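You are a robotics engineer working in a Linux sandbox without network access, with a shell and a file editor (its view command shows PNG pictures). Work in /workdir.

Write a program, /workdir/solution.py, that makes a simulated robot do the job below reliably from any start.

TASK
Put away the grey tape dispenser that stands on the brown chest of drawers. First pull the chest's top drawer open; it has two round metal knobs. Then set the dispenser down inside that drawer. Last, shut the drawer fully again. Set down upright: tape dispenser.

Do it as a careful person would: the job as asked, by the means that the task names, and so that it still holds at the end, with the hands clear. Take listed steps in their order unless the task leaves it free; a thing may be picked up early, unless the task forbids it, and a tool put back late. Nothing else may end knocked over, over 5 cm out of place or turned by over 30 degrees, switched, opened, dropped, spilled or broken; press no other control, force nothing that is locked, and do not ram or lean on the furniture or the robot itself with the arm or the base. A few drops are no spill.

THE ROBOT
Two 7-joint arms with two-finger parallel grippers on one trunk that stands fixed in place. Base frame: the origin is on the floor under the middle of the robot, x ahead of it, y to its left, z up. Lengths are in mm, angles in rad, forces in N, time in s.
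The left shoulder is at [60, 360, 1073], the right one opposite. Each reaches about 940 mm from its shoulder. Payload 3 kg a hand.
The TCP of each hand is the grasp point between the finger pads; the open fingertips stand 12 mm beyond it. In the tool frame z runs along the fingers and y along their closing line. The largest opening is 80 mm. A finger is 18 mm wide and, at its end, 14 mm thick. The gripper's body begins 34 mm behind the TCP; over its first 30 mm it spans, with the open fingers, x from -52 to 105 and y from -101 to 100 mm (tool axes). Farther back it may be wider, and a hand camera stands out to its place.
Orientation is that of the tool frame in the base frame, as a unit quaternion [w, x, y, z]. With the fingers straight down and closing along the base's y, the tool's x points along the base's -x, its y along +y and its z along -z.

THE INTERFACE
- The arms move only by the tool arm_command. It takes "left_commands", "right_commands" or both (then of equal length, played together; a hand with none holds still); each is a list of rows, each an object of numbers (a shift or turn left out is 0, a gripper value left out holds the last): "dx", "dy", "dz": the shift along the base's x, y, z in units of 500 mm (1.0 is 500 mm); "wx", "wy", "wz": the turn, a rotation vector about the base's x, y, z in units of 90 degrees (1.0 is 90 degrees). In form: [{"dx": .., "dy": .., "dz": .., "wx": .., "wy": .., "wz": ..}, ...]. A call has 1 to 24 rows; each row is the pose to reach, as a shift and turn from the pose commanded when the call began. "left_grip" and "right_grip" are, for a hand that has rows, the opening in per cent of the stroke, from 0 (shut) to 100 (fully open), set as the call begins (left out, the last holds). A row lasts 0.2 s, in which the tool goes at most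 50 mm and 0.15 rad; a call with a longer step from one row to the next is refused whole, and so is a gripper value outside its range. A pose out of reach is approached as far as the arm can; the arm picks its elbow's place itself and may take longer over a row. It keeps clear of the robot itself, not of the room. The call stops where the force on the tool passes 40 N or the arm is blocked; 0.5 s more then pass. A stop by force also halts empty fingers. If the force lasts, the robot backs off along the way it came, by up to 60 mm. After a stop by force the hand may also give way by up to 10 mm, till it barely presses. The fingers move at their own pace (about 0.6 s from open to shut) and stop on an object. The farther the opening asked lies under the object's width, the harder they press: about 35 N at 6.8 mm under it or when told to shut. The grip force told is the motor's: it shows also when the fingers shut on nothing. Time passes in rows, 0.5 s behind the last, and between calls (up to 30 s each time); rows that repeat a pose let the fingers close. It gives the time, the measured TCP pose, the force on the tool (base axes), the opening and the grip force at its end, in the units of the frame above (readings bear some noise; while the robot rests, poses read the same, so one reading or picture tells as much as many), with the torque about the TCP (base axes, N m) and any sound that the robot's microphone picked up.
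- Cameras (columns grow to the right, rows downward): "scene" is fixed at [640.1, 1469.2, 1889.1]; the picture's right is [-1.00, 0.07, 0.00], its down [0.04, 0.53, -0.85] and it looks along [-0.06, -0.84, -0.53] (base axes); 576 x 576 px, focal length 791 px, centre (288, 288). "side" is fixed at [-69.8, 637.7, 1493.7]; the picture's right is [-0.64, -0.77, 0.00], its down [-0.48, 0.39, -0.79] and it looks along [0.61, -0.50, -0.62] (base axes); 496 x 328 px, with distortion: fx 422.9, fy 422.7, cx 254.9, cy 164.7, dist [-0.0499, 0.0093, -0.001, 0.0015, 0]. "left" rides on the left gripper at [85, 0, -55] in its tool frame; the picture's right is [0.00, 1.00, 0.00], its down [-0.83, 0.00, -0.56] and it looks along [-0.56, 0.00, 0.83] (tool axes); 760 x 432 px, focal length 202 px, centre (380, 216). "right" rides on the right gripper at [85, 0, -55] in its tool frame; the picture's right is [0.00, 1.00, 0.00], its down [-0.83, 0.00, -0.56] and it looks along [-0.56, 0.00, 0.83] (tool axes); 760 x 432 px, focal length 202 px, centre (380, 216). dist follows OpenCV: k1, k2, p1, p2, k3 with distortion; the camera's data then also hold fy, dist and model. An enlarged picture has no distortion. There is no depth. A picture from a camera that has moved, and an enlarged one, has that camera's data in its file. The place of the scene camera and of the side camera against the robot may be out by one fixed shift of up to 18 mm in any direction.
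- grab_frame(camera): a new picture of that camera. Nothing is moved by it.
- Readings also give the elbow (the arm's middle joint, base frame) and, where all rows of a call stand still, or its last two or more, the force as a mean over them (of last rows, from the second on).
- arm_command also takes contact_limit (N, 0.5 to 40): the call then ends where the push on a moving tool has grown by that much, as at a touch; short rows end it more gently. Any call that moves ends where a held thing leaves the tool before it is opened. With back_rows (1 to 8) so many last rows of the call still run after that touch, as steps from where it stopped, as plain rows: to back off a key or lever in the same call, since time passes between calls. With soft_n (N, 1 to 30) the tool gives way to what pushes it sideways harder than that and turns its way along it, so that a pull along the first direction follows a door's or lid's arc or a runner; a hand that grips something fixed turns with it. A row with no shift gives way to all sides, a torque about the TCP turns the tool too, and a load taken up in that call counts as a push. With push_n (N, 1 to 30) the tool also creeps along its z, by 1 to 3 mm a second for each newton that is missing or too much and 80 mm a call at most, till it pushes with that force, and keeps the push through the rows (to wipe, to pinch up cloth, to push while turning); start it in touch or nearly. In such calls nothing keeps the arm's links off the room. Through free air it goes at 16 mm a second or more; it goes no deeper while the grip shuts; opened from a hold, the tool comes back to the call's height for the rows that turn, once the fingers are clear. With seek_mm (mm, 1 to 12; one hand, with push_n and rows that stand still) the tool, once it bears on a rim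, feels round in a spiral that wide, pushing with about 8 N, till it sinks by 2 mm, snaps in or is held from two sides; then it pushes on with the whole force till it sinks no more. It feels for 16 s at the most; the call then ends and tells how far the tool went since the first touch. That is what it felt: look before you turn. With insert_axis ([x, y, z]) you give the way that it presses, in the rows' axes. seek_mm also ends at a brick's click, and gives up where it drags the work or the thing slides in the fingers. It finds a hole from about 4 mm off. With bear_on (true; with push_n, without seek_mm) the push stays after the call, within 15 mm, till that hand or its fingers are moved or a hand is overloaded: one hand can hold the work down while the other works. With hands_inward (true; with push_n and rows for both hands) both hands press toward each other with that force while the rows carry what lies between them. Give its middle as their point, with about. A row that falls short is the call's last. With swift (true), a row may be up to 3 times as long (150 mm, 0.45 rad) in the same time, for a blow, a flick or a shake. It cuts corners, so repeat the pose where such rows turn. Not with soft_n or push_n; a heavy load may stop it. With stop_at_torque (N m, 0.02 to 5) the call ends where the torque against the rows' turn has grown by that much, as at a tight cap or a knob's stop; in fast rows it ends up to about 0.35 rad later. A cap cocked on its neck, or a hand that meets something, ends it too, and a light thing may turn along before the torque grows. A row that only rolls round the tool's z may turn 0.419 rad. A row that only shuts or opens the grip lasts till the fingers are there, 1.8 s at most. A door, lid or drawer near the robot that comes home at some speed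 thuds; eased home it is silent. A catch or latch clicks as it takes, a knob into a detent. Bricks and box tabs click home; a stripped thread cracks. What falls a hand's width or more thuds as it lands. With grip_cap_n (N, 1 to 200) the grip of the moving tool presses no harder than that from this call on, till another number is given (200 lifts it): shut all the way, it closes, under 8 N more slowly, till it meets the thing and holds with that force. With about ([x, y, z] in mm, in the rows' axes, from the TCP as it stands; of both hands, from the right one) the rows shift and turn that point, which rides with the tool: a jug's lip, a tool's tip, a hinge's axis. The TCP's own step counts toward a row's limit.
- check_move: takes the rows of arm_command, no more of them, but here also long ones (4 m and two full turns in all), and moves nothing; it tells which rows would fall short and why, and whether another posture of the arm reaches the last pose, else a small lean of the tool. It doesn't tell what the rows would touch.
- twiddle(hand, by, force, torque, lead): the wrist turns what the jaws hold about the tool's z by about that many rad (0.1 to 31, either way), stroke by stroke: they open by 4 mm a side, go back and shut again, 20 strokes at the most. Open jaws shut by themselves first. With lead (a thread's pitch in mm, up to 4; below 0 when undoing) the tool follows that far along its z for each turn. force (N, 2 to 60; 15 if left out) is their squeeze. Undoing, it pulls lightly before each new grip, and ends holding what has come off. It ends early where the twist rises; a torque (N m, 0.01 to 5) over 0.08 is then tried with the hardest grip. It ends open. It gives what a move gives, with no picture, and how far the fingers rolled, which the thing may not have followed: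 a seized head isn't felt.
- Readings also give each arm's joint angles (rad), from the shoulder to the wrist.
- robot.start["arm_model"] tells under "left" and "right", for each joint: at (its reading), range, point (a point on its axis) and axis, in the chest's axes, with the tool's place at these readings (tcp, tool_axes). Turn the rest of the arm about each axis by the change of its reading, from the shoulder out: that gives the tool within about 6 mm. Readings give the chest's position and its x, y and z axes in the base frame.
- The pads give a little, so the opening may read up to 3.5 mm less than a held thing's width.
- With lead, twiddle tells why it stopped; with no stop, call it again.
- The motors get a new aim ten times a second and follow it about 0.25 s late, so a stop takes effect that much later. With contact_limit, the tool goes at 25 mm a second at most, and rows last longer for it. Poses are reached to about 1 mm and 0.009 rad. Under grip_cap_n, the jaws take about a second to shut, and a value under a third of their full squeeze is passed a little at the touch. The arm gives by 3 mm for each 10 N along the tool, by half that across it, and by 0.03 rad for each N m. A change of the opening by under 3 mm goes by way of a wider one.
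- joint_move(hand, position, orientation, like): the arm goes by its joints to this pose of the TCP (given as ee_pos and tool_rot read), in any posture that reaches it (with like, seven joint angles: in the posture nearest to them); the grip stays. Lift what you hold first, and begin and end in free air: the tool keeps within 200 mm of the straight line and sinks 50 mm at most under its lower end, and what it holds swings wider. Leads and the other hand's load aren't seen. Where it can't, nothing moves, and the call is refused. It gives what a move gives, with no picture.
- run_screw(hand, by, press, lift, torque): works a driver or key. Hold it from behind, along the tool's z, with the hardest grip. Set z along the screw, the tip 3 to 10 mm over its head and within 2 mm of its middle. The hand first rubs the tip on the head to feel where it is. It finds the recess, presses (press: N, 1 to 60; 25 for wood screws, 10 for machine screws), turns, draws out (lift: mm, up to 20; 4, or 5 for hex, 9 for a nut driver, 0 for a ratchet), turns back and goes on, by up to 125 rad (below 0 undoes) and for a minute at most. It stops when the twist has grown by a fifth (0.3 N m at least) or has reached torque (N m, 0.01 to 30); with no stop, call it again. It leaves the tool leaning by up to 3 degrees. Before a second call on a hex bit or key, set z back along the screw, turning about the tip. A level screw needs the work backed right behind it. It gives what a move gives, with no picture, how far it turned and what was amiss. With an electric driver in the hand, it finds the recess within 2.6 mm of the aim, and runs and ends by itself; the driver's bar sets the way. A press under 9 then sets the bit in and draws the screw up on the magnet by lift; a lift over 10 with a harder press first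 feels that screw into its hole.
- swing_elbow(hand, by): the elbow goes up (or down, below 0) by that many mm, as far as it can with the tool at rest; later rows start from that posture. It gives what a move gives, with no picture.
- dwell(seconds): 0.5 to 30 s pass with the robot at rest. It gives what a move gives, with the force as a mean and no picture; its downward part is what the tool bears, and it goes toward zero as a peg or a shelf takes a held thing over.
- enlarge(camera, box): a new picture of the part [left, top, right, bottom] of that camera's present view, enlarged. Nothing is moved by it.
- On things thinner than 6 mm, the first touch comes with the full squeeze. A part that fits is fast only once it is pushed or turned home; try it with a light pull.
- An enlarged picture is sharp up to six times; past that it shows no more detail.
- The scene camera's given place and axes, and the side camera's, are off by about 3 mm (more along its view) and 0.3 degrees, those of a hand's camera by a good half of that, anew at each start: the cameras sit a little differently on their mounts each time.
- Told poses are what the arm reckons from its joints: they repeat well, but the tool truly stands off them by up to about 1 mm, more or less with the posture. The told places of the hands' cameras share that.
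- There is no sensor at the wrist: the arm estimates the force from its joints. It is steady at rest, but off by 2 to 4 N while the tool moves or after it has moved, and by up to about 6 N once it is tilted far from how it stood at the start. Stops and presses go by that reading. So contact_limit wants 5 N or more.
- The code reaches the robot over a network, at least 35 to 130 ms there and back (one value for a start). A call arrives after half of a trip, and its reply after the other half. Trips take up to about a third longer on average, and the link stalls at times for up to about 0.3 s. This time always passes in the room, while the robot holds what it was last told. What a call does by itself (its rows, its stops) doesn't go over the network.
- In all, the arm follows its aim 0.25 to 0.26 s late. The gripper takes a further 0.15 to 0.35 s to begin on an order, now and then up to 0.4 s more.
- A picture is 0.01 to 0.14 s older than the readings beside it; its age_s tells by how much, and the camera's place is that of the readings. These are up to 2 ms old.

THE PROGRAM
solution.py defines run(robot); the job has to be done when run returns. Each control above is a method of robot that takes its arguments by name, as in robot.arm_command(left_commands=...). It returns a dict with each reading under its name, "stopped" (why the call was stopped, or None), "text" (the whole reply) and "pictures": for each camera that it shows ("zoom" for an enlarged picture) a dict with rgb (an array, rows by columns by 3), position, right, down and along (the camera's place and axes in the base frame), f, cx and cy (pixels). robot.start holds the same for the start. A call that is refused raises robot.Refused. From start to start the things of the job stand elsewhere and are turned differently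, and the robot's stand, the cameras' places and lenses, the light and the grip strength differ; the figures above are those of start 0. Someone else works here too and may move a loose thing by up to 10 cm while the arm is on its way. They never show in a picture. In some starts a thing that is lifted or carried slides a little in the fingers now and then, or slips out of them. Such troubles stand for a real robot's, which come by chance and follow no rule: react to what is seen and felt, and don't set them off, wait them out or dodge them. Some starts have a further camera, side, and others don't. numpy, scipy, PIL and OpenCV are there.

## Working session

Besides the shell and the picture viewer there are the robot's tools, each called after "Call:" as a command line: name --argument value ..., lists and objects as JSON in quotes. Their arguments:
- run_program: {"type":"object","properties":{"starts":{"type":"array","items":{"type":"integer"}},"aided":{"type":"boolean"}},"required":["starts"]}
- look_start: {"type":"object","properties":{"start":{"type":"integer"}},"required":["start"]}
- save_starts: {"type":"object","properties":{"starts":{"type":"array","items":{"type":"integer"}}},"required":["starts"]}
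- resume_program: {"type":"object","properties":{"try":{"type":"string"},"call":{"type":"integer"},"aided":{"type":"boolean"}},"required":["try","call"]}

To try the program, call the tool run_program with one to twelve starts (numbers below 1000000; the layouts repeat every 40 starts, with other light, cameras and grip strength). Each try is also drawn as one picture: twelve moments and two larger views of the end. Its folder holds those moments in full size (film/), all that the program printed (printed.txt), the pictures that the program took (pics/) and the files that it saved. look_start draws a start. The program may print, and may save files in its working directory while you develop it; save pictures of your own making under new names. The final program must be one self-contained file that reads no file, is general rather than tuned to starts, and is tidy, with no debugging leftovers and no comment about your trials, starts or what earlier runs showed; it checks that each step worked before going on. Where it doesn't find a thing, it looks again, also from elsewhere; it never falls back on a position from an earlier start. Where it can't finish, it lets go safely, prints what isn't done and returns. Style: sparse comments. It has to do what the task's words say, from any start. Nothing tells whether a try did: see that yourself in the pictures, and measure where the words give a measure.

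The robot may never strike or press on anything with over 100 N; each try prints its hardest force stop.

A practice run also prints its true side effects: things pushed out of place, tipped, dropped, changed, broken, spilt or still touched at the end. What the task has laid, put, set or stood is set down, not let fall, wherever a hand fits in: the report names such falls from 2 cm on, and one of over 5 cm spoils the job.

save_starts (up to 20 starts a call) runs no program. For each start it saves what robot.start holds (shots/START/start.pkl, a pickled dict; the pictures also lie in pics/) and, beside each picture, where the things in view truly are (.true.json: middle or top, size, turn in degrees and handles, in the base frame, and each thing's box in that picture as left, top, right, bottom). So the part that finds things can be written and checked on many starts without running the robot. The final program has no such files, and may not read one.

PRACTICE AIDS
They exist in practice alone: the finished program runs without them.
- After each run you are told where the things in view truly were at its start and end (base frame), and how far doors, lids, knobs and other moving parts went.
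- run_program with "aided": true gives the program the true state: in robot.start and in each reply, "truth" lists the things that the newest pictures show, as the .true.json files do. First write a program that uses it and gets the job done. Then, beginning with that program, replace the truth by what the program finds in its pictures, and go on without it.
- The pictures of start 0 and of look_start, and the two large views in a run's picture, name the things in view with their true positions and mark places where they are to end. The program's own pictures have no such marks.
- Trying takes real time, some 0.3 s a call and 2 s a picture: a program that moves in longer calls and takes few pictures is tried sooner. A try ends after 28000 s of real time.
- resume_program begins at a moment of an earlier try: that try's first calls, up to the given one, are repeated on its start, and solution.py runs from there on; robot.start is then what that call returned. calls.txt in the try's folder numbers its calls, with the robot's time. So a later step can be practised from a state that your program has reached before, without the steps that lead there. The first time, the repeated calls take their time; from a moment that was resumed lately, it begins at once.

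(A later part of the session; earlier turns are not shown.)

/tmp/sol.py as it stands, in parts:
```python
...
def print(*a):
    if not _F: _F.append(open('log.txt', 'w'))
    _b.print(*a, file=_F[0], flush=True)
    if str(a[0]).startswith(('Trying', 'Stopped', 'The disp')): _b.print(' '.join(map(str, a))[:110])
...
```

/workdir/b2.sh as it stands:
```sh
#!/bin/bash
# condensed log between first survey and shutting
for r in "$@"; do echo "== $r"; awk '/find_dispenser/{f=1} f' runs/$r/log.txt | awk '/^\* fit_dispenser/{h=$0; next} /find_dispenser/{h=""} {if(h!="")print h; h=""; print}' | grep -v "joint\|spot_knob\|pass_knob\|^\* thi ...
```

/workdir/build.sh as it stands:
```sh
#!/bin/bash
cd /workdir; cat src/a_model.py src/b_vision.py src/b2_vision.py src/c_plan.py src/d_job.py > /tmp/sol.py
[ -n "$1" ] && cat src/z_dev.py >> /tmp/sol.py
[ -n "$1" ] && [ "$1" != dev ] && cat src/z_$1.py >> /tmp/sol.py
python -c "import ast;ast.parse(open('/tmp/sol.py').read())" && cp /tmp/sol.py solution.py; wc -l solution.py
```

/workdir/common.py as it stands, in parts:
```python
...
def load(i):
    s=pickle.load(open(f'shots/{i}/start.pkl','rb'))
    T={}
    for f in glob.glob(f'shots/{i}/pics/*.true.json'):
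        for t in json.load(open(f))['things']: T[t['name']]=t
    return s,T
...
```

```bash
cd /workdir && ./b2.sh 040_start1 | head -40; grep -n "Trying\|slide_opt" runs/040_start18/log.txt | cut -c1-200 | head; grep -n "Trying\|slide_opt" runs/040_start12/log.txt | cut -c1-200| head -20
```

```text
== 040_start1
* find_dispenser (<[886.9 -56.9 880. ] 121.6>, 0.77) 1.1s
  62.6 view#10 right ([887.0, -59.0, 916.0], 120.0, 0, [880.0, 952.0])
* find_dispenser (<[888.1 -56.9 880. ] 118.8>, 0.78) 1.5s
* slide_options (3, (8.80, right, Grip(flipped=True, roll=0, lean=70, x=-65, z=52, side=1), <[769.2 -48.2 880. ] 153.8>)) 0.7s
  70.2 view#11 right ([887.0, -59.0, 916.0], 120.0, 0, [880.0, 952.0])
* fit_dispenser (<[885.4 -60.5 880. ] 119.6>, 0.82) 0.0s
  74.9 arm_c r [ 858.9 -150.9  977.7] F [ 1.7  0.1 -0.6] op 79.6 ff 0.0 T0  {'contact_limit': 15}  
  74.9 view#12 right ([887.0, -59.0, 916.0], 120.0, 0, [880.0, 952.0])
* fit_dispenser (<[885.5 -60.2 880. ] 120.0>, 0.85) 0.1s
  78.5 arm_c r [ 896.9 -128.6  933.8] F [ 1.6  0.9 -1.1] op 79.6 ff 0.1 T0  {'contact_limit': 10}  
  83.8 arm_c r [ 897.3 -129.7  934. ] F [ 3.1 -1.7  0.7] op 16.4 ff 11.4 T0  {'right_grip': 0}  
  85.1 arm_c r [ 897.3 -129.8  934. ] F [ 3.1 -0.8  1.4] op 16.2 ff 36.7 T0  {'right_grip': 0}  
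  88.7 arm_c r [ 857.9 -116.6  933.8] F [ 6.6 -0.6 -0.3] op 16.6 ff 37.3 T0    
  91.6 arm_c r [ 827.4 -103.5  933.3] F [ 2.5  1.6 -2.8] op 0.0 ff 28.6 T0   stopped in row 12 (right hand): the held thing left the tool
  93.2 arm_c r [ 827.4 -103.5  933.6] F [ 2.4 -0.4 -2.3] op 79.8 ff 0.0 T0  {'right_grip': 100}  
  95.2 arm_c r [ 806.  -138.9  979. ] F [ 1.2  0.1 -0.9] op 79.8 ff 0.0 T0    
  96.8 arm_c r [ 763.1 -154.9 1059.5] F [ 2.   1.9 -1. ] op 79.8 ff 0.1 T0    
Trying again: the right hand was stopped on its way
  101.7 view#13 right ([799.0, -29.0, 916.0], 136.0, 0, [880.0, 952.0])
  104.6 view#14 right ([799.0, -29.0, 916.0], 136.0, 0, [880.0, 952.0])
* find_dispenser (<[798.3 -28.6 880. ] 137.2>, 0.75) 1.2s
  107.6 view#15 right ([799.0, -29.0, 916.0], 136.0, 0, [880.0, 952.0])
* find_dispenser (<[798.3 -28.7 880. ] 137.2>, 0.76) 1.6s
* slide_options (6, (12.72, right, Grip(flipped=True, roll=-15, lean=-32, x=53, z=29, side=0), <[ 812.1 -109.6  880. ] 137.2>)) 0.8s
  114.0 view#16 right ([799.0, -29.0, 916.0], 136.0, 0, [880.0, 952.0])
* fit_dispenser (<[801.  -31.8 880. ] 136.4>, 0.77) 0.0s
  118.7 arm_c r [736.9  14.9 976.9] F [ 0.1 -0.2  0.3] op 79.8 ff 0.1 T0  {'contact_limit': 15}  
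  118.7 view#17 right ([799.0, -29.0, 916.0], 136.0, 0, [880.0, 952.0])
* fit_dispenser (<[801.1 -33.  880. ] 135.0>, 0.80) 0.1s
  122.6 arm_c r [761.8   4.9 915.5] F [-1.2  0.3 -1.2] op 79.8 ff 0.0 T0  {'contact_limit': 10}  
  124.8 arm_c r [761.7   4.7 915.5] F [-1.7  0.9 -0.7] op 65.1 ff 11.0 T0  {'right_grip': 0}  
  125.6 arm_c r [761.7   4.7 917.1] F [0.7 2.1 3.8] op 63.4 ff 35.8 T2  {'right_grip': 0}  
  127.8 arm_c r [765.4 -27.8 920.5] F [-0.7  8.8  6.3] op 61.9 ff 30.0 T5    
  128.9 arm_c r [765.9 -30.5 921.3] F [ 0.2 12.5 11.7] op 61.1 ff 33.7 T6    
  132.3 arm_c r [773.6 -71.2 917.2] F [-3.3 10.6 11.2] op 58.4 ff 31.2 T1    
  133.9 arm_c r [774.  -71.1 916.6] F [ 0.1 -0.7 -0.6] op 80.0 ff 0.0 T0  {'right_grip': 100}  
  135.9 arm_c r [756.1 -66.8 968.6] F [ 0.4 -0.8 -0.8] op 80.0 ff 0.0 T0    
  137.7 arm_c r [ 714.2  -72.7 1059.3] F [-0.7 -1.4 -0.4] op 80.0 ff 0.1 T0    
  140.8 view#18 right ([809.0, -105.0, 916.0], 136.0, 0, [880.0, 952.0])
62:* slide_options (3, (6.94, right, [0.16, 0.34, 0.32, 1.89, -2.05, 0.59, -0.93], Grip(flipped=True, roll=0, lean=70, x=-65, z=52, side=1), <[737.6  12.9 880. ] 87.1>)) 0.7s
83:Trying tower (True, 0, 70, -65, 52, 1) move [  0. 100.] 0 err [ 2. -3.] -2 tilt 0
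110:* slide_options (3, (11.38, right, [0.34, 0.44, -0.24, 1.68, 1.21, 1.31, -1.74], Grip(flipped=False, roll=15, lean=58, x=-65, z=35, side=0), <[741.1  14.3 880. ] 50.1>)) 0.5s
121:Trying again: the dispenser is not where it should be
145:* slide_options (3, (18.52, right, [1.89, 0.98, -1.42, 2.35, 0.23, -0.26, 0.89], Grip(flipped=False, roll=0, lean=70, x=-65, z=52, side=1), <[834.7 -59.7 880. ] 85.0>)) 0.5s
166:Trying tower (False, 0, 70, -65, 52, 1) move [ -65. -100.] 0 err [2. 5.] 0 tilt 0
61:* slide_options () 0.3s
62:* slide_options (3, (36.00, left, [-0.57, 0.94, 1.2, 1.47, -0.85, 0.81, -3.22], Grip(flipped=True, roll=0, lean=30, x=-65, z=52, side=-1), <[917.7  50.  880. ] -98.0>)) 0.4s
85:Trying tower (True, 0, 30, -65, 52, -1) move [-65.  50.] 35 err [ 2. -0.] -1 tilt 0
135:* slide_options (3, (38.18, left, [1.14, 0.93, -1.1, 1.54, 1.26, 0.49, -0.55], Grip(flipped=False, roll=0, lean=45, x=-65, z=52, side=-1), <[908.4 -15.5 880. ] -98.9>)) 0.7s
156:Trying tower (False, 0, 45, -65, 52, -1) move [65.  0.] 0 err [ 4. -2.] 1 tilt 0
184:* slide_options (12, (35.40, left, [-0.04, 0.65, 0.5, 1.5, -1.04, 0.43, -2.2], Grip(flipped=True, roll=0, lean=45, x=-65, z=52, side=-1), <[858.  -11.8 880. ] -63.0>)) 1.3s
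232:* slide_options (7, (14.91, left, [0.99, 0.93, -1.14, 1.23, 1.16, 1.32, 1.93], Grip(flipped=True, roll=0, lean=20, x=-65, z=35, side=0), <[830.5  44.2 880. ] -63.2>)) 0.9s
```

```bash
cd /workdir && python - <<'E'
import pickle,numpy as np
L=pickle.load(open('runs/039_start35/log.pkl','rb'))['log']
last=None
for i,v in enumerate(L):
    t=v['truth'] or []
    s=[(x['name'][:4],[int(c) for c in x['centre']],int(x['yaw']),x['tilt']) for x in t if x['name'] in('pencil','marker pen','tape dispenser')]
    if s!=last: print(i,round(v['clock']),s)
    last=s
E
./b2.sh 039_start35 | awk '/slipped/{f=1} f' | cut -c1-150 | grep -v "fit_disp\|view#" | head -120
```

```text
0 3 [('tape', [831, -22, 916], -69, 0)]
7 51 [('tape', [831, -22, 916], -69, 0), ('penc', [536, -236, 726], -47, 0)]
8 56 [('tape', [831, -22, 916], -69, 0)]
9 59 [('tape', [831, -22, 916], -69, 0), ('mark', [392, -86, 724], -41, 0)]
10 61 [('tape', [831, -22, 916], -69, 0)]
12 77 [('tape', [846, -106, 916], -71, 0)]
14 91 [('tape', [846, -106, 916], -71, 0), ('mark', [392, -86, 724], -41, 0)]
15 94 [('tape', [846, -106, 916], -71, 0)]
17 111 [('tape', [846, -106, 916], -71, 0), ('penc', [536, -236, 726], -47, 0), ('penc', [536, -236, 719], -47, 0), ('penc', [523, -245, 719], -48, 126)]
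18 136 [('tape', [759, -3, 916], -69, 0)]
20 148 [('tape', [759, -3, 916], -69, 0), ('mark', [392, -86, 724], -41, 0)]
21 151 [('tape', [759, -3, 916], -69, 0)]
24 191 [('tape', [692, 31, 916], -67, 0)]
26 203 [('tape', [692, 31, 916], -67, 0), ('mark', [392, -86, 724], -41, 0)]
27 206 [('tape', [692, 31, 916], -67, 0)]
28 217 [('tape', [692, 31, 916], -67, 0), ('penc', [536, -236, 726], -47, 0), ('penc', [536, -236, 719], -47, 0), ('mark', [392, -86, 724], -41, 0), ('penc', [523, -245, 719], -48, 126)]
30 238 [('tape', [685, 25, 916], -74, 0), ('mark', [392, -86, 724], -41, 0)]
31 242 [('tape', [685, 25, 916], -74, 0)]
33 256 [('tape', [685, 25, 916], -74, 0), ('penc', [536, -236, 726], -47, 0), ('penc', [536, -236, 719], -47, 0), ('mark', [392, -86, 724], -41, 0), ('penc', [523, -245, 719], -48, 126)]
35 279 [('tape', [550, -171, 748], 39, 90), ('mark', [391, -86, 724], -41, 0)]
36 282 [('tape', [550, -171, 748], 39, 90)]
37 286 [('tape', [550, -171, 748], 39, 90), ('penc', [533, -240, 719], -45, 49), ('penc', [530, -248, 719], -45, 39), ('penc', [520, -248, 719], -45, 160), ('mark', [391, -86, 724], -41, 0)]
38 293 [('tape', [550, -171, 748], 39, 90), ('penc', [530, -248, 719], -45, 39), ('penc', [533, -240, 719], -45, 49), ('penc', [520, -248, 719], -45, 160)]
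39 296 [('tape', [550, -171, 748], 39, 90), ('penc', [530, -248, 719], -45, 39), ('penc', [520, -248, 719], -45, 160), ('penc', [533, -240, 719], -45, 49)]
41 312 [('tape', [531, -189, 748], 39, 90), ('penc', [512, -267, 719], -45, 39), ('penc', [501, -267, 719], -45, 160), ('penc', [514, -259, 719], -45, 48)]
43 318 [('tape', [531, -189, 748], 39, 90), ('penc', [512, -267, 719], -45, 39), ('penc', [514, -259, 719], -45, 48), ('penc', [501, -267, 719], -45, 160)]
44 323 [('tape', [531, -189, 748], 39, 90)]
46 329 [('tape', [531, -189, 748], 39, 90), ('penc', [514, -259, 719], -45, 48), ('penc', [512, -267, 719], -45, 39), ('penc', [501, -267, 719], -45, 160), ('mark', [372, -105, 724], -41, 0)]
47 379 [('tape', [603, -202, 748], 48, 90), ('penc', [596, -274, 719], -39, 48)]
48 382 [('tape', [603, -202, 748], 48, 90)]
49 386 [('tape', [603, -202, 748], 48, 90), ('penc', [596, -274, 719], -39, 48), ('penc', [595, -282, 719], -39, 36), ('penc', [501, -267, 719], -45, 162), ('mark', [372, -105, 724], -41, 0)]
50 432 [('tape', [647, -202, 748], 57, 90)]
51 435 [('tape', [647, -202, 748], 57, 90), ('penc', [652, -274, 719], -30, 48), ('penc', [651, -282, 719], -30, 36)]
52 438 [('tape', [647, -202, 748], 57, 90), ('penc', [652, -274, 719], -30, 48), ('penc', [651, -282, 719], -30, 36), ('penc', [501, -267, 719], -45, 162), ('mark', [372, -105, 724], -41, 0)]
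53 489 [('tape', [671, -214, 755], 39, 3), ('penc', [614, -233, 719], -31, 48), ('penc', [612, -240, 719], -31, 40)]
54 492 [('tape', [671, -214, 755], 39, 3)]
55 495 [('tape', [671, -214, 755], 39, 3), ('penc', [614, -233, 719], -31, 48), ('penc', [612, -240, 719], -31, 40), ('penc', [502, -267, 719], -45, 162), ('mark', [372, -105, 724], -41, 0)]
56 508 [('tape', [671, -214, 755], 39, 3), ('penc', [614, -233, 719], -31, 48), ('penc', [612, -240, 719], -31, 40), ('penc', [502, -267, 719], -45, 162)]
57 520 [('tape', [671, -214, 755], 39, 3), ('penc', [614, -233, 719], -31, 48), ('penc', [612, -240, 719], -31, 40), ('penc', [502, -267, 719], -45, 162), ('mark', [372, -105, 724], -41, 0)]
58 541 [('tape', [762, -288, 751], 60, 0), ('penc', [613, -233, 719], -31, 54), ('penc', [611, -240, 719], -31, 54), ('penc', [502, -267, 719], -45, 162)]
59 545 [('tape', [762, -288, 751], 60, 0), ('penc', [611, -240, 719], -31, 54), ('penc', [613, -233, 719], -31, 54), ('penc', [502, -267, 719], -45, 162)]
60 548 [('tape', [762, -288, 751], 60, 0), ('penc', [611, -240, 719], -31, 54), ('penc', [502, -267, 719], -45, 162), ('penc', [613, -233, 719], -31, 54)]
62 577 [('tape', [993, -57, 751], 60, 0), ('penc', [842, -9, 719], -31, 54), ('penc', [733, -36, 719], -45, 162), ('penc', [845, -2, 719], -31, 54)]
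64 583 [('tape', [993, -57, 751], 60, 0), ('penc', [733, -36, 719], -45, 162), ('penc', [842, -9, 719], -31, 54)]
Trying again: the dispenser slipped out of the fingers
* find_dispenser (<[684.7  24.3 880. ] -73.8>, 0.79) 1.0s
* find_dispenser (<[685.2  24.7 880. ] -73.7>, 0.77) 1.3s
* carry_options (8, (2.65, right, Grip(flipped=True, roll=0, lean=0, x=10, z=38, side=0), <[ 669.7 -179.7  715. ] -89.9>, 45)) 6.3s
  260.4 arm_c r [686.4  15.2 976.7] F [-3.5  0.4  0.1] op 79.9 ff 0.0 T0  {'contact_limit': 15}  
  263.6 arm_c r [686.5  15.  920.5] F [-0.1  1.1  2.7] op 79.9 ff 0.0 T0  {'contact_limit': 10}  
  265.6 arm_c r [686.7  15.1 920.6] F [1.3 2.2 1.5] op 58.1 ff 12.3 T0  {'right_grip': 0}  
  266.8 arm_c r [686.7  15.1 920.6] F [-1.3  0.9  2. ] op 58.1 ff 24.8 T0  {'right_grip': 0}  
  268.2 arm_c r [685.4  15.1 966. ] F [-0.5  1.5 -5.6] op 58.1 ff 24.7 T0    
  271.5 arm_c r [ 673.4 -143.9  966.4] F [ 0.   1.1 -0.3] op 0.0 ff 19.2 T90   stopped in row 14 (right hand): the held thing left the tool
     TEXT ['heard: thud', 'stopped in row 14 (right hand): the held thing left the tool
  272.8 arm_c r [ 673.5 -142.7  967. ] F [ 0.1  0.7 -1.6] op 79.9 ff 0.1 T90  {'right_grip': 100}  
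  274.4 arm_c r [ 674.2 -142.9 1012.4] F [-0.8  1.  -1.3] op 79.9 ff 0.0 T90    
  275.8 arm_c r [ 627.1 -159.5 1058.7] F [-0.1  1.7 -2. ] op 79.9 ff 0.0 T90    
Trying again: the dispenser slipped out of the fingers
* find_dispenser (<[ 569.6 -197.6  744. ] 36.6>, 0.56) 1.3s
* find_dispenser (<[ 572.  -197.7  744. ] 38.2>, 0.58) 1.9s
  296.3 arm_c r [ 649.5 -484.7  909.6] F [ 1.  -0.3  0.7] op 79.9 ff 0.0 T90    
  298.6 arm_c r [ 648.5 -486.   820.6] F [ 0.2 -1.7  0.1] op 79.9 ff 0.1 T90    
  301.7 arm_c r [ 659.9 -475.5  769.9] F [ 0.1 -1.6  1.3] op 79.9 ff 0.0 T90  {'contact_limit': 12}  
  304.6 arm_c r [ 658.5 -474.3  769.6] F [-4.2  0.8  2. ] op 34.3 ff 12.7 T90  {'right_grip': 0}  
  305.9 arm_c r [ 658.5 -474.3  769.6] F [-4.   0.4  2.1] op 34.3 ff 25.1 T90  {'right_grip': 0}  
  307.3 arm_c r [ 639.8 -492.7  769.4] F [14.   5.5  0.2] op 34.3 ff 24.6 T90    
  308.0 arm_c r [ 639.6 -493.   769.4] F [1.3 4.5 1. ] op 34.3 ff 25.0 T90    
  310.0 arm_c r [ 639.6 -492.9  769.4] F [ 0.7 -0.8  0.6] op 79.9 ff 0.0 T90  {'right_grip': 100}  
  311.6 arm_c r [ 629.1 -508.   820. ] F [ 0.7  0.  -0.7] op 79.9 ff 0.0 T90    
  312.3 arm_c r [ 630.6 -504.   819.6] F [ 0.8 -1.  -0.9] op 79.9 ff 0.0 T90    
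  314.6 arm_c r [ 630.8 -503.7  910.3] F [ 0.2 -1.5 -1. ] op 79.9 ff 0.0 T90    
  318.1 arm_c r [ 685.7 -448.7 1060.2] F [-1.4 -0.6 -0.5] op 79.9 ff 0.1 T90    
* find_dispenser (<[ 550.1 -216.8  744. ] 36.6>, 0.56) 1.2s
* find_dispenser (<[ 553.4 -216.9  744. ] 39.1>, 0.58) 1.8s
* fingertip_options (282, (18.92, left, [0.76, 0.36, 0.04, 1.65, 0.52, 1.17, -1.77], (<[ 461.7 -168.2 1060. ] 45.1>, <[ 461.7 -168.2  761.6] 45.1>, <[
  344.5 arm_c l [ 461.5 -168.4 1060.6] F [ 1.2 -1.5 -1.5] op 0.0 ff 13.9 T90  {'left_grip': 0}  
  345.3 arm_c l [ 461.5 -168.4 1060.6] F [ 1.1 -1.4 -1.4] op 0.0 ff 14.3 T90  {'left_grip': 0}  
  348.5 arm_c l [ 462.1 -168.3  904.6] F [ 0.4 -1.1 -1.8] op 0.0 ff 14.1 T90    
  354.4 arm_c l [ 461.5 -167.6  781.8] F [ 0.9 -0.2  0.3] op 0.0 ff 14.2 T90  {'contact_limit': 10}  
  355.9 arm_c l [ 461.6 -168.2  761.2] F [ 0.2 -2.2 -0.3] op 0.0 ff 14.5 T90  {'contact_limit': 10}  
  361.1 arm_c l [ 555.  -190.1  761.9] F [-0.4 -1.8  0. ] op 0.0 ff 13.8 T90  {'contact_limit': 20}  
  363.1 arm_c l [ 546.2 -187.9  773.2] F [ 1.5 -2.2 -0.5] op 0.0 ff 14.1 T90    
  366.9 arm_c l [ 545.9 -187.8 1060.7] F [ 1.6 -0.8 -3. ] op 0.0 ff 14.3 T90    
  368.4 arm_c l [ 545.9 -187.9 1060.5] F [ 2.   0.6 -2.4] op 79.6 ff 0.1 T90  {'left_grip': 100}  
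* find_dispenser (<[ 629.7 -225.   744. ] 48.4>, 0.60) 1.2s
* find_dispenser (<[ 629.5 -225.   744. ] 48.3>, 0.59) 1.7s
* fingertip_options (1602, (20.76, right, [0.1, 0.01, 0.23, 2.05, 0.02, 1.33, -3.08], (<[ 530.4 -195.4 1060. ] 15.1>, <[ 530.4 -195.4  762.6] 15.1>, <
  403.4 arm_c r [ 530.5 -195.8 1060.3] F [-1.   2.7 -0.1] op 0.0 ff 14.8 T90  {'right_grip': 0}  
  404.2 arm_c r [ 530.5 -195.8 1060.3] F [-1.1  2.7  0.1] op 0.0 ff 14.5 T90  {'right_grip': 0}  
  407.4 arm_c r [ 529.9 -195.3  904.7] F [0.2 1.3 2. ] op 0.0 ff 14.4 T90    
  413.2 arm_c r [ 530.4 -194.8  782.2] F [-0.8  1.1  2. ] op 0.0 ff 14.8 T90  {'contact_limit': 10}  
  414.8 arm_c r [ 530.4 -195.9  763.1] F [-1.2  0.5  2.1] op 0.0 ff 14.8 T90  {'contact_limit': 10}  
  418.5 arm_c r [ 596.2 -200.8  762.5] F [-3.9 -0.2  0.8] op 0.0 ff 14.2 T90  {'contact_limit': 20}  
  420.4 arm_c r [ 587.3 -199.9  774.8] F [ 0.4  1.8 -0.6] op 0.0 ff 14.7 T90    
  424.0 arm_c r [ 586.7 -199.8 1059.7] F [-1.2  0.5 -1.5] op 0.0 ff 14.5 T90    
  425.4 arm_c r [ 586.6 -199.8 1059.5] F [-0.6  0.6 -0.7] op 79.6 ff 0.1 T90  {'right_grip': 100}  
* find_dispenser (<[ 677.4 -220.2  744. ] 57.8>, 0.57) 1.1s
* find_dispenser (<[ 677.5 -219.7  744. ] 58.1>, 0.57) 1.7s
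* fingertip_options (1908, (24.69, right, [0.11, 0.28, 0.14, 1.72, -0.04, 1.14, -0.26], (<[ 680.3 -209.6 1060. ] -149.9>, <[ 680.3 -209.6  785. ] -149
  450.8 arm_c r [ 680.8 -209.6 1059.8] F [-0.4  1.5 -0.3] op 0.0 ff 14.7 T90  {'right_grip': 0}  
  451.6 arm_c r [ 680.8 -209.6 1059.8] F [-0.6  1.5 -0.2] op 0.0 ff 14.9 T90  {'right_grip': 0}  
  454.8 arm_c r [ 680.2 -210.   904.8] F [-2.7  0.5  0.4] op 0.0 ff 14.8 T90    
  459.7 arm_c r [ 680.1 -209.   805.6] F [-0.7  2.6  1.7] op 0.0 ff 15.2 T90  {'contact_limit': 10}  
  462.6 arm_c r [ 680.1 -209.4  789.1] F [-0.2 -0.3  1.6] op 0.0 ff 14.6 T90  {'contact_limit': 7} stopped in row 11 (right
  463.3 arm_c r [ 680.1 -209.5  789. ] F [-0.1  0.1  3.3] op 0.0 ff 14.7 T90    
  464.1 arm_c r [ 680.1 -209.5  789. ] F [-1.3  0.2  5.9] op 0.0 ff 14.6 T90    
  464.9 arm_c r [ 681.7 -210.4  788.8] F [-2.9  0.9  6. ] op 0.0 ff 14.5 T88    
  465.6 arm_c r [ 684.4 -212.3  789.4] F [-6.5 -0.4  9. ] op 0.0 ff 13.9 T85    
  466.4 arm_c r [ 687.1 -213.8  790.2] F [-6.4 -0.4  9.7] op 0.0 ff 14.2 T82    
  467.1 arm_c r [ 688.8 -215.2  790.6] F [-4.9  1.3  8.6] op 0.0 ff 14.7 T80    
  467.9 arm_c r [ 691.7 -217.   791.2] F [-4.5  2.1  9.7] op 0.0 ff 14.8 T77    
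  468.7 arm_c r [ 694.2 -218.5  791.2] F [-4.1  0.3 11.4] op 0.0 ff 14.8 T75    
  469.4 arm_c r [ 696.6 -219.7  791.4] F [-4.7 -0.7 12.6] op 0.0 ff 14.7 T72    
  470.2 arm_c r [ 699.  -221.4  791.3] F [-4.  -2.2 16. ] op 0.0 ff 14.9 T69    
  471.0 arm_c r [ 701.8 -223.   791. ] F [-3.4 -2.2 13.4] op 0.0 ff 14.3 T67    
  471.7 arm_c r [ 704.2 -224.7  790.9] F [-2.9 -1.7 11.3] op 0.0 ff 14.2 T64    
  472.5 arm_c r [ 706.2 -226.   790.5] F [-3.6 -2.  12.7] op 0.0 ff 14.0 T61    
  473.2 arm_c r [ 708.4 -227.5  789.9] F [-2.5 -1.9 11.7] op 0.0 ff 14.4 T59    
  474.0 arm_c r [ 711.  -229.2  789.3] F [-1.8 -2.9 11.6] op 0.0 ff 14.2 T56    
  474.8 arm_c r [ 712.9 -230.5  788.3] F [-0.7 -1.6 12.1] op 0.0 ff 15.1 T53    
  475.5 arm_c r [ 715.1 -231.9  787.3] F [ 1.  -1.3 11.9] op 0.0 ff 14.5 T51    
  476.3 arm_c r [ 716.8 -233.2  786.1] F [ 1.3 -3.4 11.1] op 0.0 ff 14.6 T48    
  477.1 arm_c r [ 715.3 -232.9  777.7] F [ 0.1 -1.6  0.4] op 0.0 ff 14.8 T30    
  477.8 arm_c r [ 716.9 -232.4  774.7] F [-0.7  0.6  1.3] op 0.0 ff 14.1 T3    
  478.6 arm_c r [ 718.8 -234.5  772.2] F [-1.3  2.1  1.1] op 0.0 ff 15.0 T3    
  482.1 arm_c r [ 747.8 -252.1  783.3] F [-1.   2.4  0.5] op 0.0 ff 15.0 T3    
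  485.7 arm_c r [ 748.  -252.5 1060.6] F [ 0.1  1.2 -1.7] op 0.0 ff 14.4 T3    
  487.1 arm_c r [ 748.4 -252.4 1060.8] F [-0.5  1.  -0.4] op 79.9 ff 0.1 T3  {'right_grip': 100}  
* find_dispenser (<[ 670.8 -211.6  715. ] 38.1>, 0.69) 1.1s
* find_dispenser (<[ 671.1 -212.6  715. ] 39.5>, 0.65) 1.6s
* carry_options (8, (2.60, right, Grip(flipped=False, roll=0, lean=0, x=10, z=38, side=0), <[ 761.1 -286.4  715. ] 60.1>, 45)) 9.0s
  514.0 arm_c r [ 678.6 -206.6  936. ] F [-0.7  0.6  0.9] op 79.9 ff 0.1 T3  {'contact_limit': 15}  
  519.8 arm_c r [ 678.9 -206.6  812. ] F [-0.4 -1.4  1.9] op 79.9 ff 0.0 T3  {'contact_limit': 15}  
  523.0 arm_c r [ 679.5 -206.4  756.3] F [-0.9  0.8  2. ] op 79.9 ff 0.1 T3  {'contact_limit': 10}  
  525.0 arm_c r [ 679.5 -206.4  756.3] F [-0.2  0.8  0.7] op 58.1 ff 12.4 T3  {'right_grip': 0}  
  526.2 arm_c r [ 679.5 -206.4  756.3] F [-0.3  0.8  0.6] op 58.1 ff 24.7 T3  {'right_grip': 0}  
  527.6 arm_c r [ 678.8 -205.9  800.5] F [-0.1  0.2 -7.8] op 58.1 ff 24.9 T3    
  530.2 arm_c r [ 766.1 -277.3  801. ] F [-1.2  1.5 -5.3] op 58.1 ff 25.2 T3    
  531.3 arm_c r [ 765.5 -277.6  776.1] F [-0.3  0.8 -6.1] op 58.1 ff 24.5 T3    
  534.6 arm_c r [ 767.1 -278.7  753. ] F [-1.3 -0.4 -3.4] op 58.1 ff 24.6 T0  {'contact_limit': 12} stopped in row 14 (right
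  535.8 arm_c r [ 766.7 -277.5  753.1] F [-1.9  0.7  0.7] op 79.9 ff 0.1 T0  {'right_grip': 100}  
  537.4 arm_c r [ 766.3 -278.1  798.1] F [-1.6  0.3  0.7] op 79.9 ff 0.1 T0    
  540.7 arm_c r [ 766.3 -277.6 1059.9] F [-1.6  1.1 -1.9] op 79.9 ff 0.0 T0    
  548.2 arm_c r [ 630.7 -504.6  909.7] F [ 1.3 -0.4  1.2] op 79.9 ff 0.1 T0    
  550.5 arm_c r [ 628.6 -504.4  820.3] F [-1.4 -0.7  1.5] op 79.9 ff 0.0 T0    
  553.5 arm_c r [ 639.  -493.4  769.1] F [-0.1 -0.6  1.3] op 79.9 ff 0.1 T0  {'contact_limit': 12}  
  556.3 arm_c r [ 639.3 -493.6  770. ] F [-0.6 -1.3  0.5] op 34.3 ff 13.1 T0  {'right_grip': 0}  
  557.5 arm_c r [ 639.3 -493.6  770. ] F [-0.7 -1.1  0.2] op 34.3 ff 24.8 T0  {'right_grip': 0}  
  560.1 arm_c r [ 690.8 -441.9  770. ] F [-14.6  -7.1   4.8] op 34.3 ff 25.1 T0    
  562.7 arm_c r [ 752.7 -380.4  769.8] F [-11.9 -10.3   1.2] op 34.3 ff 24.6 T0    
  565.2 arm_c r [ 810.2 -322.3  769.8] F [-10.9 -11.    1.9] op 34.3 ff 25.3 T0    
  567.6 arm_c r [ 867.9 -264.7  769.7] F [-10.1 -10.1   2.5] op 34.3 ff 25.0 T0    
  568.4 arm_c r [ 868.9 -263.9  769.5] F [-10.  -10.2   2.9] op 34.3 ff 24.6 T0    
  569.1 arm_c r [ 869.5 -263.1  769.9] F [-10.2 -10.3   1.3] op 34.3 ff 25.0 T0    
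  569.9 arm_c r [ 870.3 -262.4  769.8] F [-11.1 -10.1   1. ] op 34.3 ff 24.6 T0    
     TEXT ['heard: click']
  570.6 arm_c r [ 870.6 -262.   769.8] F [-13.  -12.1   1.5] op 34.3 ff 24.5 T0    
  571.4 arm_c r [ 870.6 -262.   769.8] F [-15.9 -14.1   2.1] op 34.3 ff 24.9 T0    
  572.2 arm_c r [ 870.6 -262.   769.8] F [-18.3 -15.8   2.8] op 34.3 ff 25.2 T0    
  572.9 arm_c r [ 870.6 -262.   769.8] F [ 2.7 -9.9 -4. ] op 34.3 ff 24.9 T0    
  574.9 arm_c r [ 870.6 -262.   769.8] F [-2.5 -1.3  0.7] op 79.9 ff 0.1 T0  {'right_grip': 100}  
  576.5 arm_c r [ 859.8 -266.7  822.1] F [-0.1  0.2 -1.3] op 79.9 ff 0.1 T0    
  577.2 arm_c r [ 860.4 -272.8  820.7] F [-0.9 -0.3  0.6] op 79.9 ff 0.1 T0    
```

```bash
cd /workdir && cat src/b_vision.py src/b2_vision.py
```

```text
def corners(low, high):
    return np.array(list(itertools.product(*zip(low, high))), float)


def fill(image, pixels, value):
    if len(pixels):
        outline = cv2.convexHull(np.clip(pixels * 16, -1e6, 1e6).astype(np.int32))
        cv2.fillConvexPoly(image, outline, value, shift=4)


def ramp(values, low, high):
    return np.clip((values - low) / (high - low), 0, 1)


def grid(*axes):
    return np.stack(np.meshgrid(*axes, indexing="ij"), -1)


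class View:
    """A hand camera's picture, with the hand's own parts marked as unseen."""

    def __init__(self, picture, tool, opening):
        self.origin = np.array(picture["position"], float)
        self.axes = np.array([picture[k] for k in ("right", "down", "along")], float)
        self.f, self.centre = picture["f"], np.array([picture["cx"], picture["cy"]]) - 0.5
        self.log = np.log(cv2.GaussianBlur(picture["rgb"].astype("f4"), (0, 0), max(0.8, self.f / 500)) + 6)
        self.red = self.log[..., 0] - self.log[..., 1]
        self.yellow = self.log[..., 1] - self.log[..., 2] - 0.6 * self.red
        self.seen = np.ones(self.red.shape, "f4")
        parts = [corners((-35, -105, -75), (19, 105, -34))]
        finger = ((11, 0, 18, -8, 14), (12, 0, 18, -8, -6), (13, 7, 33, -35, -24))
        for side in (-1, 1):
            inner = side * (opening / 2 - 2)
            tip, knuckle, root = (corners((-x, inner + side * y0, z0), (x, inner + side * y1, z1))
                                  for x, y0, y1, z0, z1 in finger)
            parts += [tip, np.vstack([knuckle, root])]
        for part in parts:
            fill(self.seen, self.project(tool.place(part)), 0)

    def classify(self, red, yellow, chest):
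        """Rates each pixel as wood, tape and green, given the colour of the chest's top."""
        points = chest.place(top_points(8, 0))
        self.top = np.zeros_like(self.seen)
        fill(self.top, self.project(points[(points - self.origin) @ self.axes[2] > 20]), 1)
        self.green = self.seen * ramp(red - self.red, 0.40, 0.52)
        self.tape = self.seen * ramp(self.yellow - yellow, 0.10, 0.20) * ramp(self.red - red, -0.32, -0.27)
        self.tape *= 1 - cv2.dilate(self.green, np.ones((5, 5)))
        self.wood = self.seen * ramp(self.red - red, -0.14, -0.07) * (1 - self.tape)

    def project(self, points):
        inside = (points - self.origin) @ self.axes.T
        return self.centre + self.f * inside[..., :2] / np.maximum(inside[..., 2:], 1e-3)

    def sample(self, image, points):
        """The image's values at these points of the room; 0 outside the picture."""
        pixels = np.clip(self.project(points), -9, 9999).astype("f4")
        values = cv2.remap(image, pixels.reshape(-1, pixels.shape[-2], 2), None, cv2.INTER_LINEAR)
        return values.reshape(pixels.shape[:-1] + image.shape[2:])

    def sees(self, points):
        return self.sample(self.seen, points) > 0.99


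def contrast(steps):
    square = np.sum(steps ** 2, -1)
    return square / (square + 0.2 ** 2)


def rough_chest(views):
    """The place where a rectangle of the top's size is best outlined, its front toward the robot."""
    cell, centre, span = 6.0, np.array([650.0, 0.0, TOP_Z]), 165
    line = np.arange(-span, span + 1) * cell
    points = centre + grid(line, line, [0])[:, :, 0]
    field = np.zeros(points.shape[:2] + (2,), "f4")
    for view in views:
        flat = cv2.GaussianBlur(view.sample(view.log, points), (0, 0), 1.0)
        dx, dy = np.gradient(3 * flat, axis=(0, 1))
        doubled = np.dstack([np.sum(dx * dx - dy * dy, -1), np.sum(2 * dx * dy, -1)])
        weight = ndimage.binary_erosion(view.sees(points), iterations=3)
        field += doubled * (weight / (np.sum(dx * dx + dy * dy, -1) + 0.2 ** 2))[..., None]
    deep, wide = round((TOP_BACK - TOP_FRONT) / cell / 2), round(TOP_HALF / cell)
    best = (-np.inf, None)
    for heading in np.arange(-90, 90, 1.5):
        twice = np.radians(2 * heading)
        across = np.float32(field @ [np.cos(twice), np.sin(twice)])
        across = cv2.warpAffine(across, cv2.getRotationMatrix2D((span, span), -heading, 1), across.shape)
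        long_sides, ends = cv2.blur(across, (2 * wide, 1)), -cv2.blur(across, (1, 2 * deep))
        score = sum(np.sqrt(np.maximum(np.roll(edge, sign * reach, axis), 0)) for sign in (-1, 1)
                    for edge, reach, axis in ((long_sides, deep, 0), (ends, wide, 1)))
        at = np.unravel_index(score.argmax(), score.shape)
        if score[at] > best[0]:
            R = turn(UP, heading)
            middle = centre + R @ [line[at[0]], line[at[1]], -TOP_Z]
            R = R if middle @ R[:, 0] > 0 else R @ turn(UP, 180)
            best = (score[at], Pose(middle - R[:, 0] * (TOP_FRONT + TOP_BACK) / 2, R))
    return best[1]


def edge_support(views, chest, reach):
    """For each side of the top, how plainly the pictures show an edge along it."""
    rim = np.array([(TOP_FRONT, -TOP_HALF), (TOP_BACK, -TOP_HALF), (TOP_BACK, TOP_HALF), (TOP_FRONT, TOP_HALF)])
    rim, along = np.column_stack([rim, [TOP_Z] * 4]), np.linspace(0.03, 0.97, 60)[:, None]
    sides = np.roll(rim, -1, 0) - rim
    outward = unit(np.cross(sides, UP)) @ chest.R.T
    points = chest.place(rim[:, None] + along * sides[:, None])
    total, count = np.zeros(4), np.full(4, 20.0)
    for view in views:
        facing = np.sum((view.origin - points[:, 0]) * outward, 1) > 0
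        outline = points - (facing * BEVEL)[:, None, None] * UP
        sight = outline - view.origin
        step = unit(np.cross(sight, (sides @ chest.R.T)[:, None])) * (sight @ view.axes[2])[..., None] * reach / view.f
        seen = view.sees(outline + 2 * step) & view.sees(outline - 2 * step)
        change = view.sample(view.log, outline + step) - view.sample(view.log, outline - step)
        total += np.sum(seen * contrast(change), 1)
        count += seen.sum(1)
    return total / count


def nudged(pose, x):
    return Pose(pose.p + turn(UP, pose.heading) @ [x[0], x[1], 0], turn(UP, x[2]) @ pose.R)


def climb(score, steps):
    """The offsets, searched for in steps of about this size, at which the score is highest."""
    simplex = np.vstack([np.zeros(len(steps)), np.eye(len(steps))])
    found = optimize.minimize(lambda x: -score(x * steps), simplex[0], method="Nelder-Mead",
                              options=dict(initial_simplex=simplex, xatol=0.03, fatol=np.inf))
    return found.x * steps


def find_chest(views):
    chest = rough_chest(views)
    for reach in (3, 1.5):
        chest = nudged(chest, climb(lambda x: edge_support(views, nudged(chest, x), reach).sum(),
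                                    reach * np.array([1, 1, 0.15])))
    return chest, edge_support(views, chest, 2)


def ring(count):
    angles = np.linspace(0, 2 * np.pi, count, endpoint=False)
    return np.column_stack([np.cos(angles), np.sin(angles)])


def spot_knob(view, guess, inward, within):
    """The point beside the guess on whose line of sight a knob's head lies, or None."""
    if not view.sees(guess[None])[0]:
        return None
    sight = unit(guess - view.origin)
    along = unit(inward - sight * (inward @ sight))
    across = np.cross(sight, along)
    short = np.hypot(KNOB_RADIUS * (inward @ sight), KNOB_DEPTH * (inward @ along))
    outline = ring(40) @ np.array([KNOB_RADIUS * across, short * along])
    normal = unit(ring(40) @ np.array([short * across, KNOB_RADIUS * along]))
    step = 1.5 * normal * max(1, np.linalg.norm(guess - view.origin) / view.f)
    line = np.arange(-within, within + 0.1, 0.75)
    places = guess + grid(line, line).reshape(-1, 2) @ np.array([across, along])
    inner, outer = (view.sample(view.log, places[:, None] + outline + s * step) for s in (-1, 1))
    seen = view.sees(places[:, None] + outline + step)
    greyer = np.clip((outer - inner) @ [1, -0.5, -0.5] / 0.1, -1, 1)
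    score = np.mean(seen * (contrast(outer - inner) + greyer), 1) / 2
    return places[score.argmax()] if score.max() > 0.5 else None


def meet(sightings, guess, trust):
    """The point nearest to the lines of sight, drawn toward the guess axis by axis."""
    matrix = guess.R @ np.diag(trust) @ guess.R.T
    vector = matrix @ guess.p
    for origin, point in sightings:
        sight = unit(point - origin)
        across = (np.eye(3) - np.outer(sight, sight)) * 150 / np.linalg.norm(point - origin)
        matrix, vector = matrix + across, vector + across @ point
    return np.linalg.solve(matrix, vector)


def top_points(cell, inset):
    return grid(np.arange(TOP_FRONT + inset, TOP_BACK - inset, cell),
                np.arange(inset - TOP_HALF, TOP_HALF - inset, cell), [TOP_Z])[:, :, 0]


def wood_colour(views, chest):
    points = chest.place(top_points(10, 10))
    samples = np.vstack([view.sample(np.dstack([view.red, view.yellow]), points)[view.sees(points)] for view in views])
    return np.percentile(samples, 60, axis=0) if len(samples) > 300 else None


def prism(outline, low, high):
    return np.array([(x, y, z) for x, z in outline for y in (low, high)], float)


SIDES = [np.vstack([WALL[(WALL[:, 0] >= a) & (WALL[:, 0] <= b)], [(a, 0), (b, 0)]])
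         for a, b in ((-75, -50), (-50, -36), (-36, 0), (0, 75))]
BODY = [prism(side, -HALF_WIDTH, HALF_WIDTH) for side in SIDES]
TAPE = [prism(ROLL_AT + ROLL_RADIUS * ring(14), -TAPE_HALF, TAPE_HALF),
        prism([CUTTER, ROLL_AT + (-5, ROLL_RADIUS)], -TAPE_HALF, TAPE_HALF)]
NEAR = {s: [prism(side, 21 * s, HALF_WIDTH * s) for side in SIDES] + [prism(ROLL_AT + 16 * ring(8), 10 * s, 21 * s)]
        for s in (-1, 1)}
SHAPE = np.vstack(BODY + TAPE)
# It rests on its foot, on either side or on the cutter's end.
RESTS = [Pose([0, 0, 0], np.eye(3)), *(Pose([0, 55 * s, HALF_WIDTH], turn([s, 0, 0], 90)) for s in (-1, 1)),
         Pose([55, 0, HALF_LENGTH], turn([0, 1, 0], -90))]


class Sighting:
    """The part of a picture round a place, for comparing with drawings of the dispenser."""

    def __init__(self, view, place):
        pixels = view.project(place + corners((-120, -120, -50), (120, 120, 40)))
        size = np.array(view.seen.shape[::-1])
        self.view, self.corner = view, np.clip(pixels.min(0), 0, size - 4).astype(int)
        end = np.clip(pixels.max(0), self.corner + 4, size).astype(int)
        crop = np.s_[self.corner[1]:end[1], self.corner[0]:end[0]]
        self.tape, self.seen, log = view.tape[crop], view.seen[crop], view.log[crop]
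        wood, grey = view.wood[crop] + view.green[crop], log.mean(-1)
        other = self.seen - wood - self.tape
        if place[2] > TOP_Z:
            wood, other = wood * ramp(grey - np.percentile(grey, 60), -0.8, -0.5), other * view.top[crop]
        else:
            other = other * (1 - 1.5 * ramp(grey - np.percentile(grey, 75), -0.3, -0.1))
        self.gain = (0.4 * (other - wood) - self.tape, 2 * self.tape - wood)
        self.mm = max((place - view.origin) @ view.axes[2], 60) / view.f
        blur = max(0.5, 1.2 / self.mm)
        slope = np.concatenate(np.gradient(cv2.GaussianBlur(log, (0, 0), blur), axis=(0, 1)), -1)
        self.edges = self.seen * contrast(2 * np.hypot(blur, 1) * slope)

    def drawing(self, pose):
        image = np.zeros(self.seen.shape, np.uint8)
        side = pose.local(self.view.origin)[1]
        near = NEAR[np.sign(side)] if abs(side) > 21 else []
        for parts, label in ((BODY, 1), (TAPE, 2), (near, 1)):
            for part in parts:
                fill(image, self.view.project(pose.place(part)) - self.corner, label)
        return image

    def score(self, pose):
        image = self.drawing(pose)
        areas = self.gain[0][image == 1].sum() + self.gain[1][image == 2].sum()
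        return self.mm ** 2 * areas + 4 * self.mm * (self.edges - 0.4 * self.seen)[borders(image)].sum()

    def shares(self, pose):
        """How much of the drawing's tape and of its borders the picture bears out, and how much there is."""
        image = self.drawing(pose)
        drawn, line = (image == 2) * self.seen, borders(image)
        tape = np.array([np.minimum(drawn, self.tape).sum(), np.maximum(drawn, self.tape * (image > 0)).sum()])
        return np.array([self.mm ** 2 * tape, self.mm * np.array([self.edges[line].sum(), self.seen[line].sum()])])


def borders(image):
    return cv2.morphologyEx(image, cv2.MORPH_GRADIENT, cv2.getStructuringElement(cv2.MORPH_CROSS, (3, 3))) > 0


def fit_dispenser(views, poses, step=5):
    """The best pose near one of the given ones, and how well it fits, up to 1."""
    sightings = [Sighting(view, poses[0].p + 50 * UP) for view in views]

    def score(pose):
        return sum(s.score(pose) for s in sightings)

    def refined(pose, size):
        return nudged(pose, climb(lambda x: score(nudged(pose, x)), size * np.array([1.0, 0.7, 1.0])))

    best = refined(max((refined(pose, step) for pose in sorted(poses, key=score)[-3:]), key=score), step / 2)
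    borne_out, drawn = sum(s.shares(best) for s in sightings).T
    return best, np.sqrt(np.prod(borne_out / np.maximum(drawn, 200)))


def drawer_opening(pull):
    return (INSIDE_X - pull, -INSIDE_HALF), (TOP_FRONT, INSIDE_HALF)


def wall_gap(dispenser, chest, pull):
    body = chest.local(dispenser.place(SHAPE))[:, :2]
    return -box_distance(body, (INSIDE_X - pull, -INSIDE_HALF), (TOP_BACK, INSIDE_HALF)).max()


def find_dispenser(views, chest, pull):
    """The dispenser, standing on the top or resting in the open drawer, and how well it fits."""
    def possible(pose, tolerance):
        return not in_drawer(pose) or wall_gap(pose, chest, pull) > -tolerance

    found = []
    top, drawer = (TOP_Z, TOP_FRONT, TOP_BACK, TOP_HALF), (FLOOR_Z, INSIDE_X - pull, FACE_X + 60, INSIDE_HALF)
    for (level, front, back, half), rest in [(top, RESTS[0])] + [(drawer, rest) for rest in RESTS]:
        height = max(50, rest.place((ROLL_AT[0], 0, 0))[2])
        points = chest.place(grid(np.arange(front, back, 4), np.arange(-half, half, 4), [level + height])[:, :, 0])
        votes = sum(np.sqrt(cv2.GaussianBlur(view.sample(view.tape, points), (0, 0), 6)) for view in views)
        middle = points[np.unravel_index(votes.argmax(), votes.shape)] - height * UP
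        seeds = [nudged(Pose(middle, turn(UP, a)), (x, 0, 0)) @ rest
                 for a in range(0, 360, 15) for x in (-35, -10, 15, 40)]
        pose, fit = fit_dispenser(views, [seed for seed in seeds if possible(seed, 20)] or seeds, 8)
        if upright(pose):
            pose, fit = fit_dispenser(views, [pose, nudged(pose, (6, 0, 180))])
        found.append((pose, fit * possible(pose, 14)))
    return max(found, key=lambda result: result[1])


def upright(dispenser):
    return dispenser.R[2, 2] > 0.9


def in_drawer(dispenser):
    return bool(dispenser.p[2] < FRONT_TOP)


def stowed(dispenser):
    return upright(dispenser) and in_drawer(dispenser)


def blank_out(image, view, dispenser):
    fill(image, view.project(dispenser.place(corners((-82, -36, 0), (82, 36, 66)))), 0)


def shade_gains(view, chest, dispenser):
    """For each shade, how far each pixel speaks for a thing of that shade on the top."""
    points, grey = chest.place(top_points(10, 10)), view.log.mean(-1)
    shown = view.sample(grey, points)[view.sees(points)]
    light = grey - np.median(shown if len(shown) else grey)
    top = view.top.copy()
    blank_out(top, view, dispenser)
    plain = (1 - view.wood - view.tape) * (1 - view.green)
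    shades = dict(pale=plain * ramp(light, 0.1, 0.4), green=view.green,
                  dark=np.maximum(plain * ramp(-light, -0.1, 0.2), ramp(-light, 0.4, 0.6) * (1 - view.green)))
    return {name: view.seen * top * (shade - 0.7 * view.wood * (1 - shade)) for name, shade in shades.items()}


def fit_thing(views, gains, chest, boxes):
    """Where on the top this shape covers the most gain, and the mean gain that it covers."""
    parts = [corners(*box) for box in boxes]
    size = np.vstack(parts).max(0)

    def covered(pose):
        total = np.zeros(2)
        for view, gain in zip(views, gains):
            image = np.zeros(gain.shape, np.uint8)
            for part in parts:
                fill(image, view.project(pose.place(part)), 1)
            area = cv2.countNonZero(image) * max((pose.p - view.origin) @ view.axes[2] / view.f, 0) ** 2
            total += area * np.array([cv2.mean(gain, image)[0], cv2.mean(view.seen, image)[0]])
        return total

    points = chest.place(top_points(6, 10))
    votes = sum(view.sample(gain, points + z * UP)
                for view, gain in zip(views, gains) for z in np.linspace(0.2, 0.8, 4) * size[2])
    middle = points[np.unravel_index(cv2.GaussianBlur(votes, (0, 0), size[1] / 12).argmax(), votes.shape)]
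    pose = Pose(middle, chest.R)
    for step in (12, 4):
        pose = max((nudged(pose, (0, 0, a)) for a in range(0, 360, 15)), key=lambda pose: covered(pose)[0])
        pose = nudged(pose, climb(lambda x: covered(nudged(pose, x))[0], step * np.ones(3)))
    gain, area = covered(pose)
    return pose, gain / max(area, 2000)


class Things:
    """The other things on the top."""

    def __init__(self, views, chest, dispenser):
        gains = [shade_gains(view, chest, dispenser) for view in views]
        self.found = []
        for shade, boxes in THINGS.items():
            pose, fit = fit_thing(views, [gain[shade] for gain in gains], chest, boxes)
            if fit > 0.1:
                self.found.append((chest.inverse() @ pose, boxes))

    def distance(self, points):
        nearest = np.full(points.shape[:-1], 999.0)
        for pose, boxes in self.found:
            at = pose.local(points)
            near = np.abs(at).max(-1) < 220
            nearest[near] = np.minimum.reduce([nearest[near]] + [box_distance(at[near], *box) for box in boxes])
        return nearest


class Clutter:
    """What lies on the open drawer's floor, as a cost for having the dispenser somewhere."""
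    CELL = 3.0

    def __init__(self, views, chest, pull, dispenser):
        low, high = drawer_opening(pull)
        lines = np.arange(low[0], high[0] + 30, self.CELL), np.arange(low[1], high[1], self.CELL)
        cells = grid(*lines, [FLOOR_Z + 3])[:, :, 0]
        self.chest, self.corner, points = chest, cells[0, 0], chest.place(cells)
        marks, looks = np.zeros(cells.shape[:2]), np.zeros(cells.shape[:2])
        for view in views:
            eye = chest.local(view.origin)
            rim = eye + (cells - eye) * (eye[2] - TOP_Z) / (eye[2] - FLOOR_Z)
            seen = view.seen.copy()
            blank_out(seen, view, dispenser)
            told = ((view.sample(seen, points) > 0.99) & (box_distance(rim[..., :2], low, high) < -4)
                    & (box_distance(cells[..., :2], low, (999, high[1])) < -6))
            edges = np.linalg.norm(ndimage.morphological_gradient(view.sample(view.log, points), (3, 3, 1)), axis=-1)
            marks, looks = marks + told * (edges > 0.25), looks + told
        self.marked = ndimage.binary_opening(marks > 0.4 * looks, np.ones((2, 2)))
        self.field = ndimage.distance_transform_edt(np.pad(~self.marked, (0, 1), constant_values=True)) * self.CELL

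    def __call__(self, spot):
        spans = np.linspace(-75, 75, 16), np.linspace(-29, 29, 7), np.linspace(0, 60, 7)
        level = [span if abs(up) < 0.5 else [0] for span, up in zip(spans, spot.R[2])]
        foot = self.chest.local(spot.place(grid(*level)))
        at = np.clip((foot - self.corner)[..., :2] / self.CELL, 0, np.array(self.marked.shape) - 1).astype(int)
        gaps = self.field[at[..., 0], at[..., 1]]
        return 3 * ramp(-gaps.min(), -30, -5) + 20 * ramp(np.sum(gaps < 4), 0, 3)
```

```bash
cd /workdir && ./build.sh && awk 'length>120' solution.py | wc -l; python -m pyflakes solution.py 2>&1 | head; cp solution.py keep/cand_v2.py; rm -rf /tmp/src_v8; cp -r src /tmp/src_v8
```

```text
1355 solution.py
0
python3.13: No module named pyflakes
```

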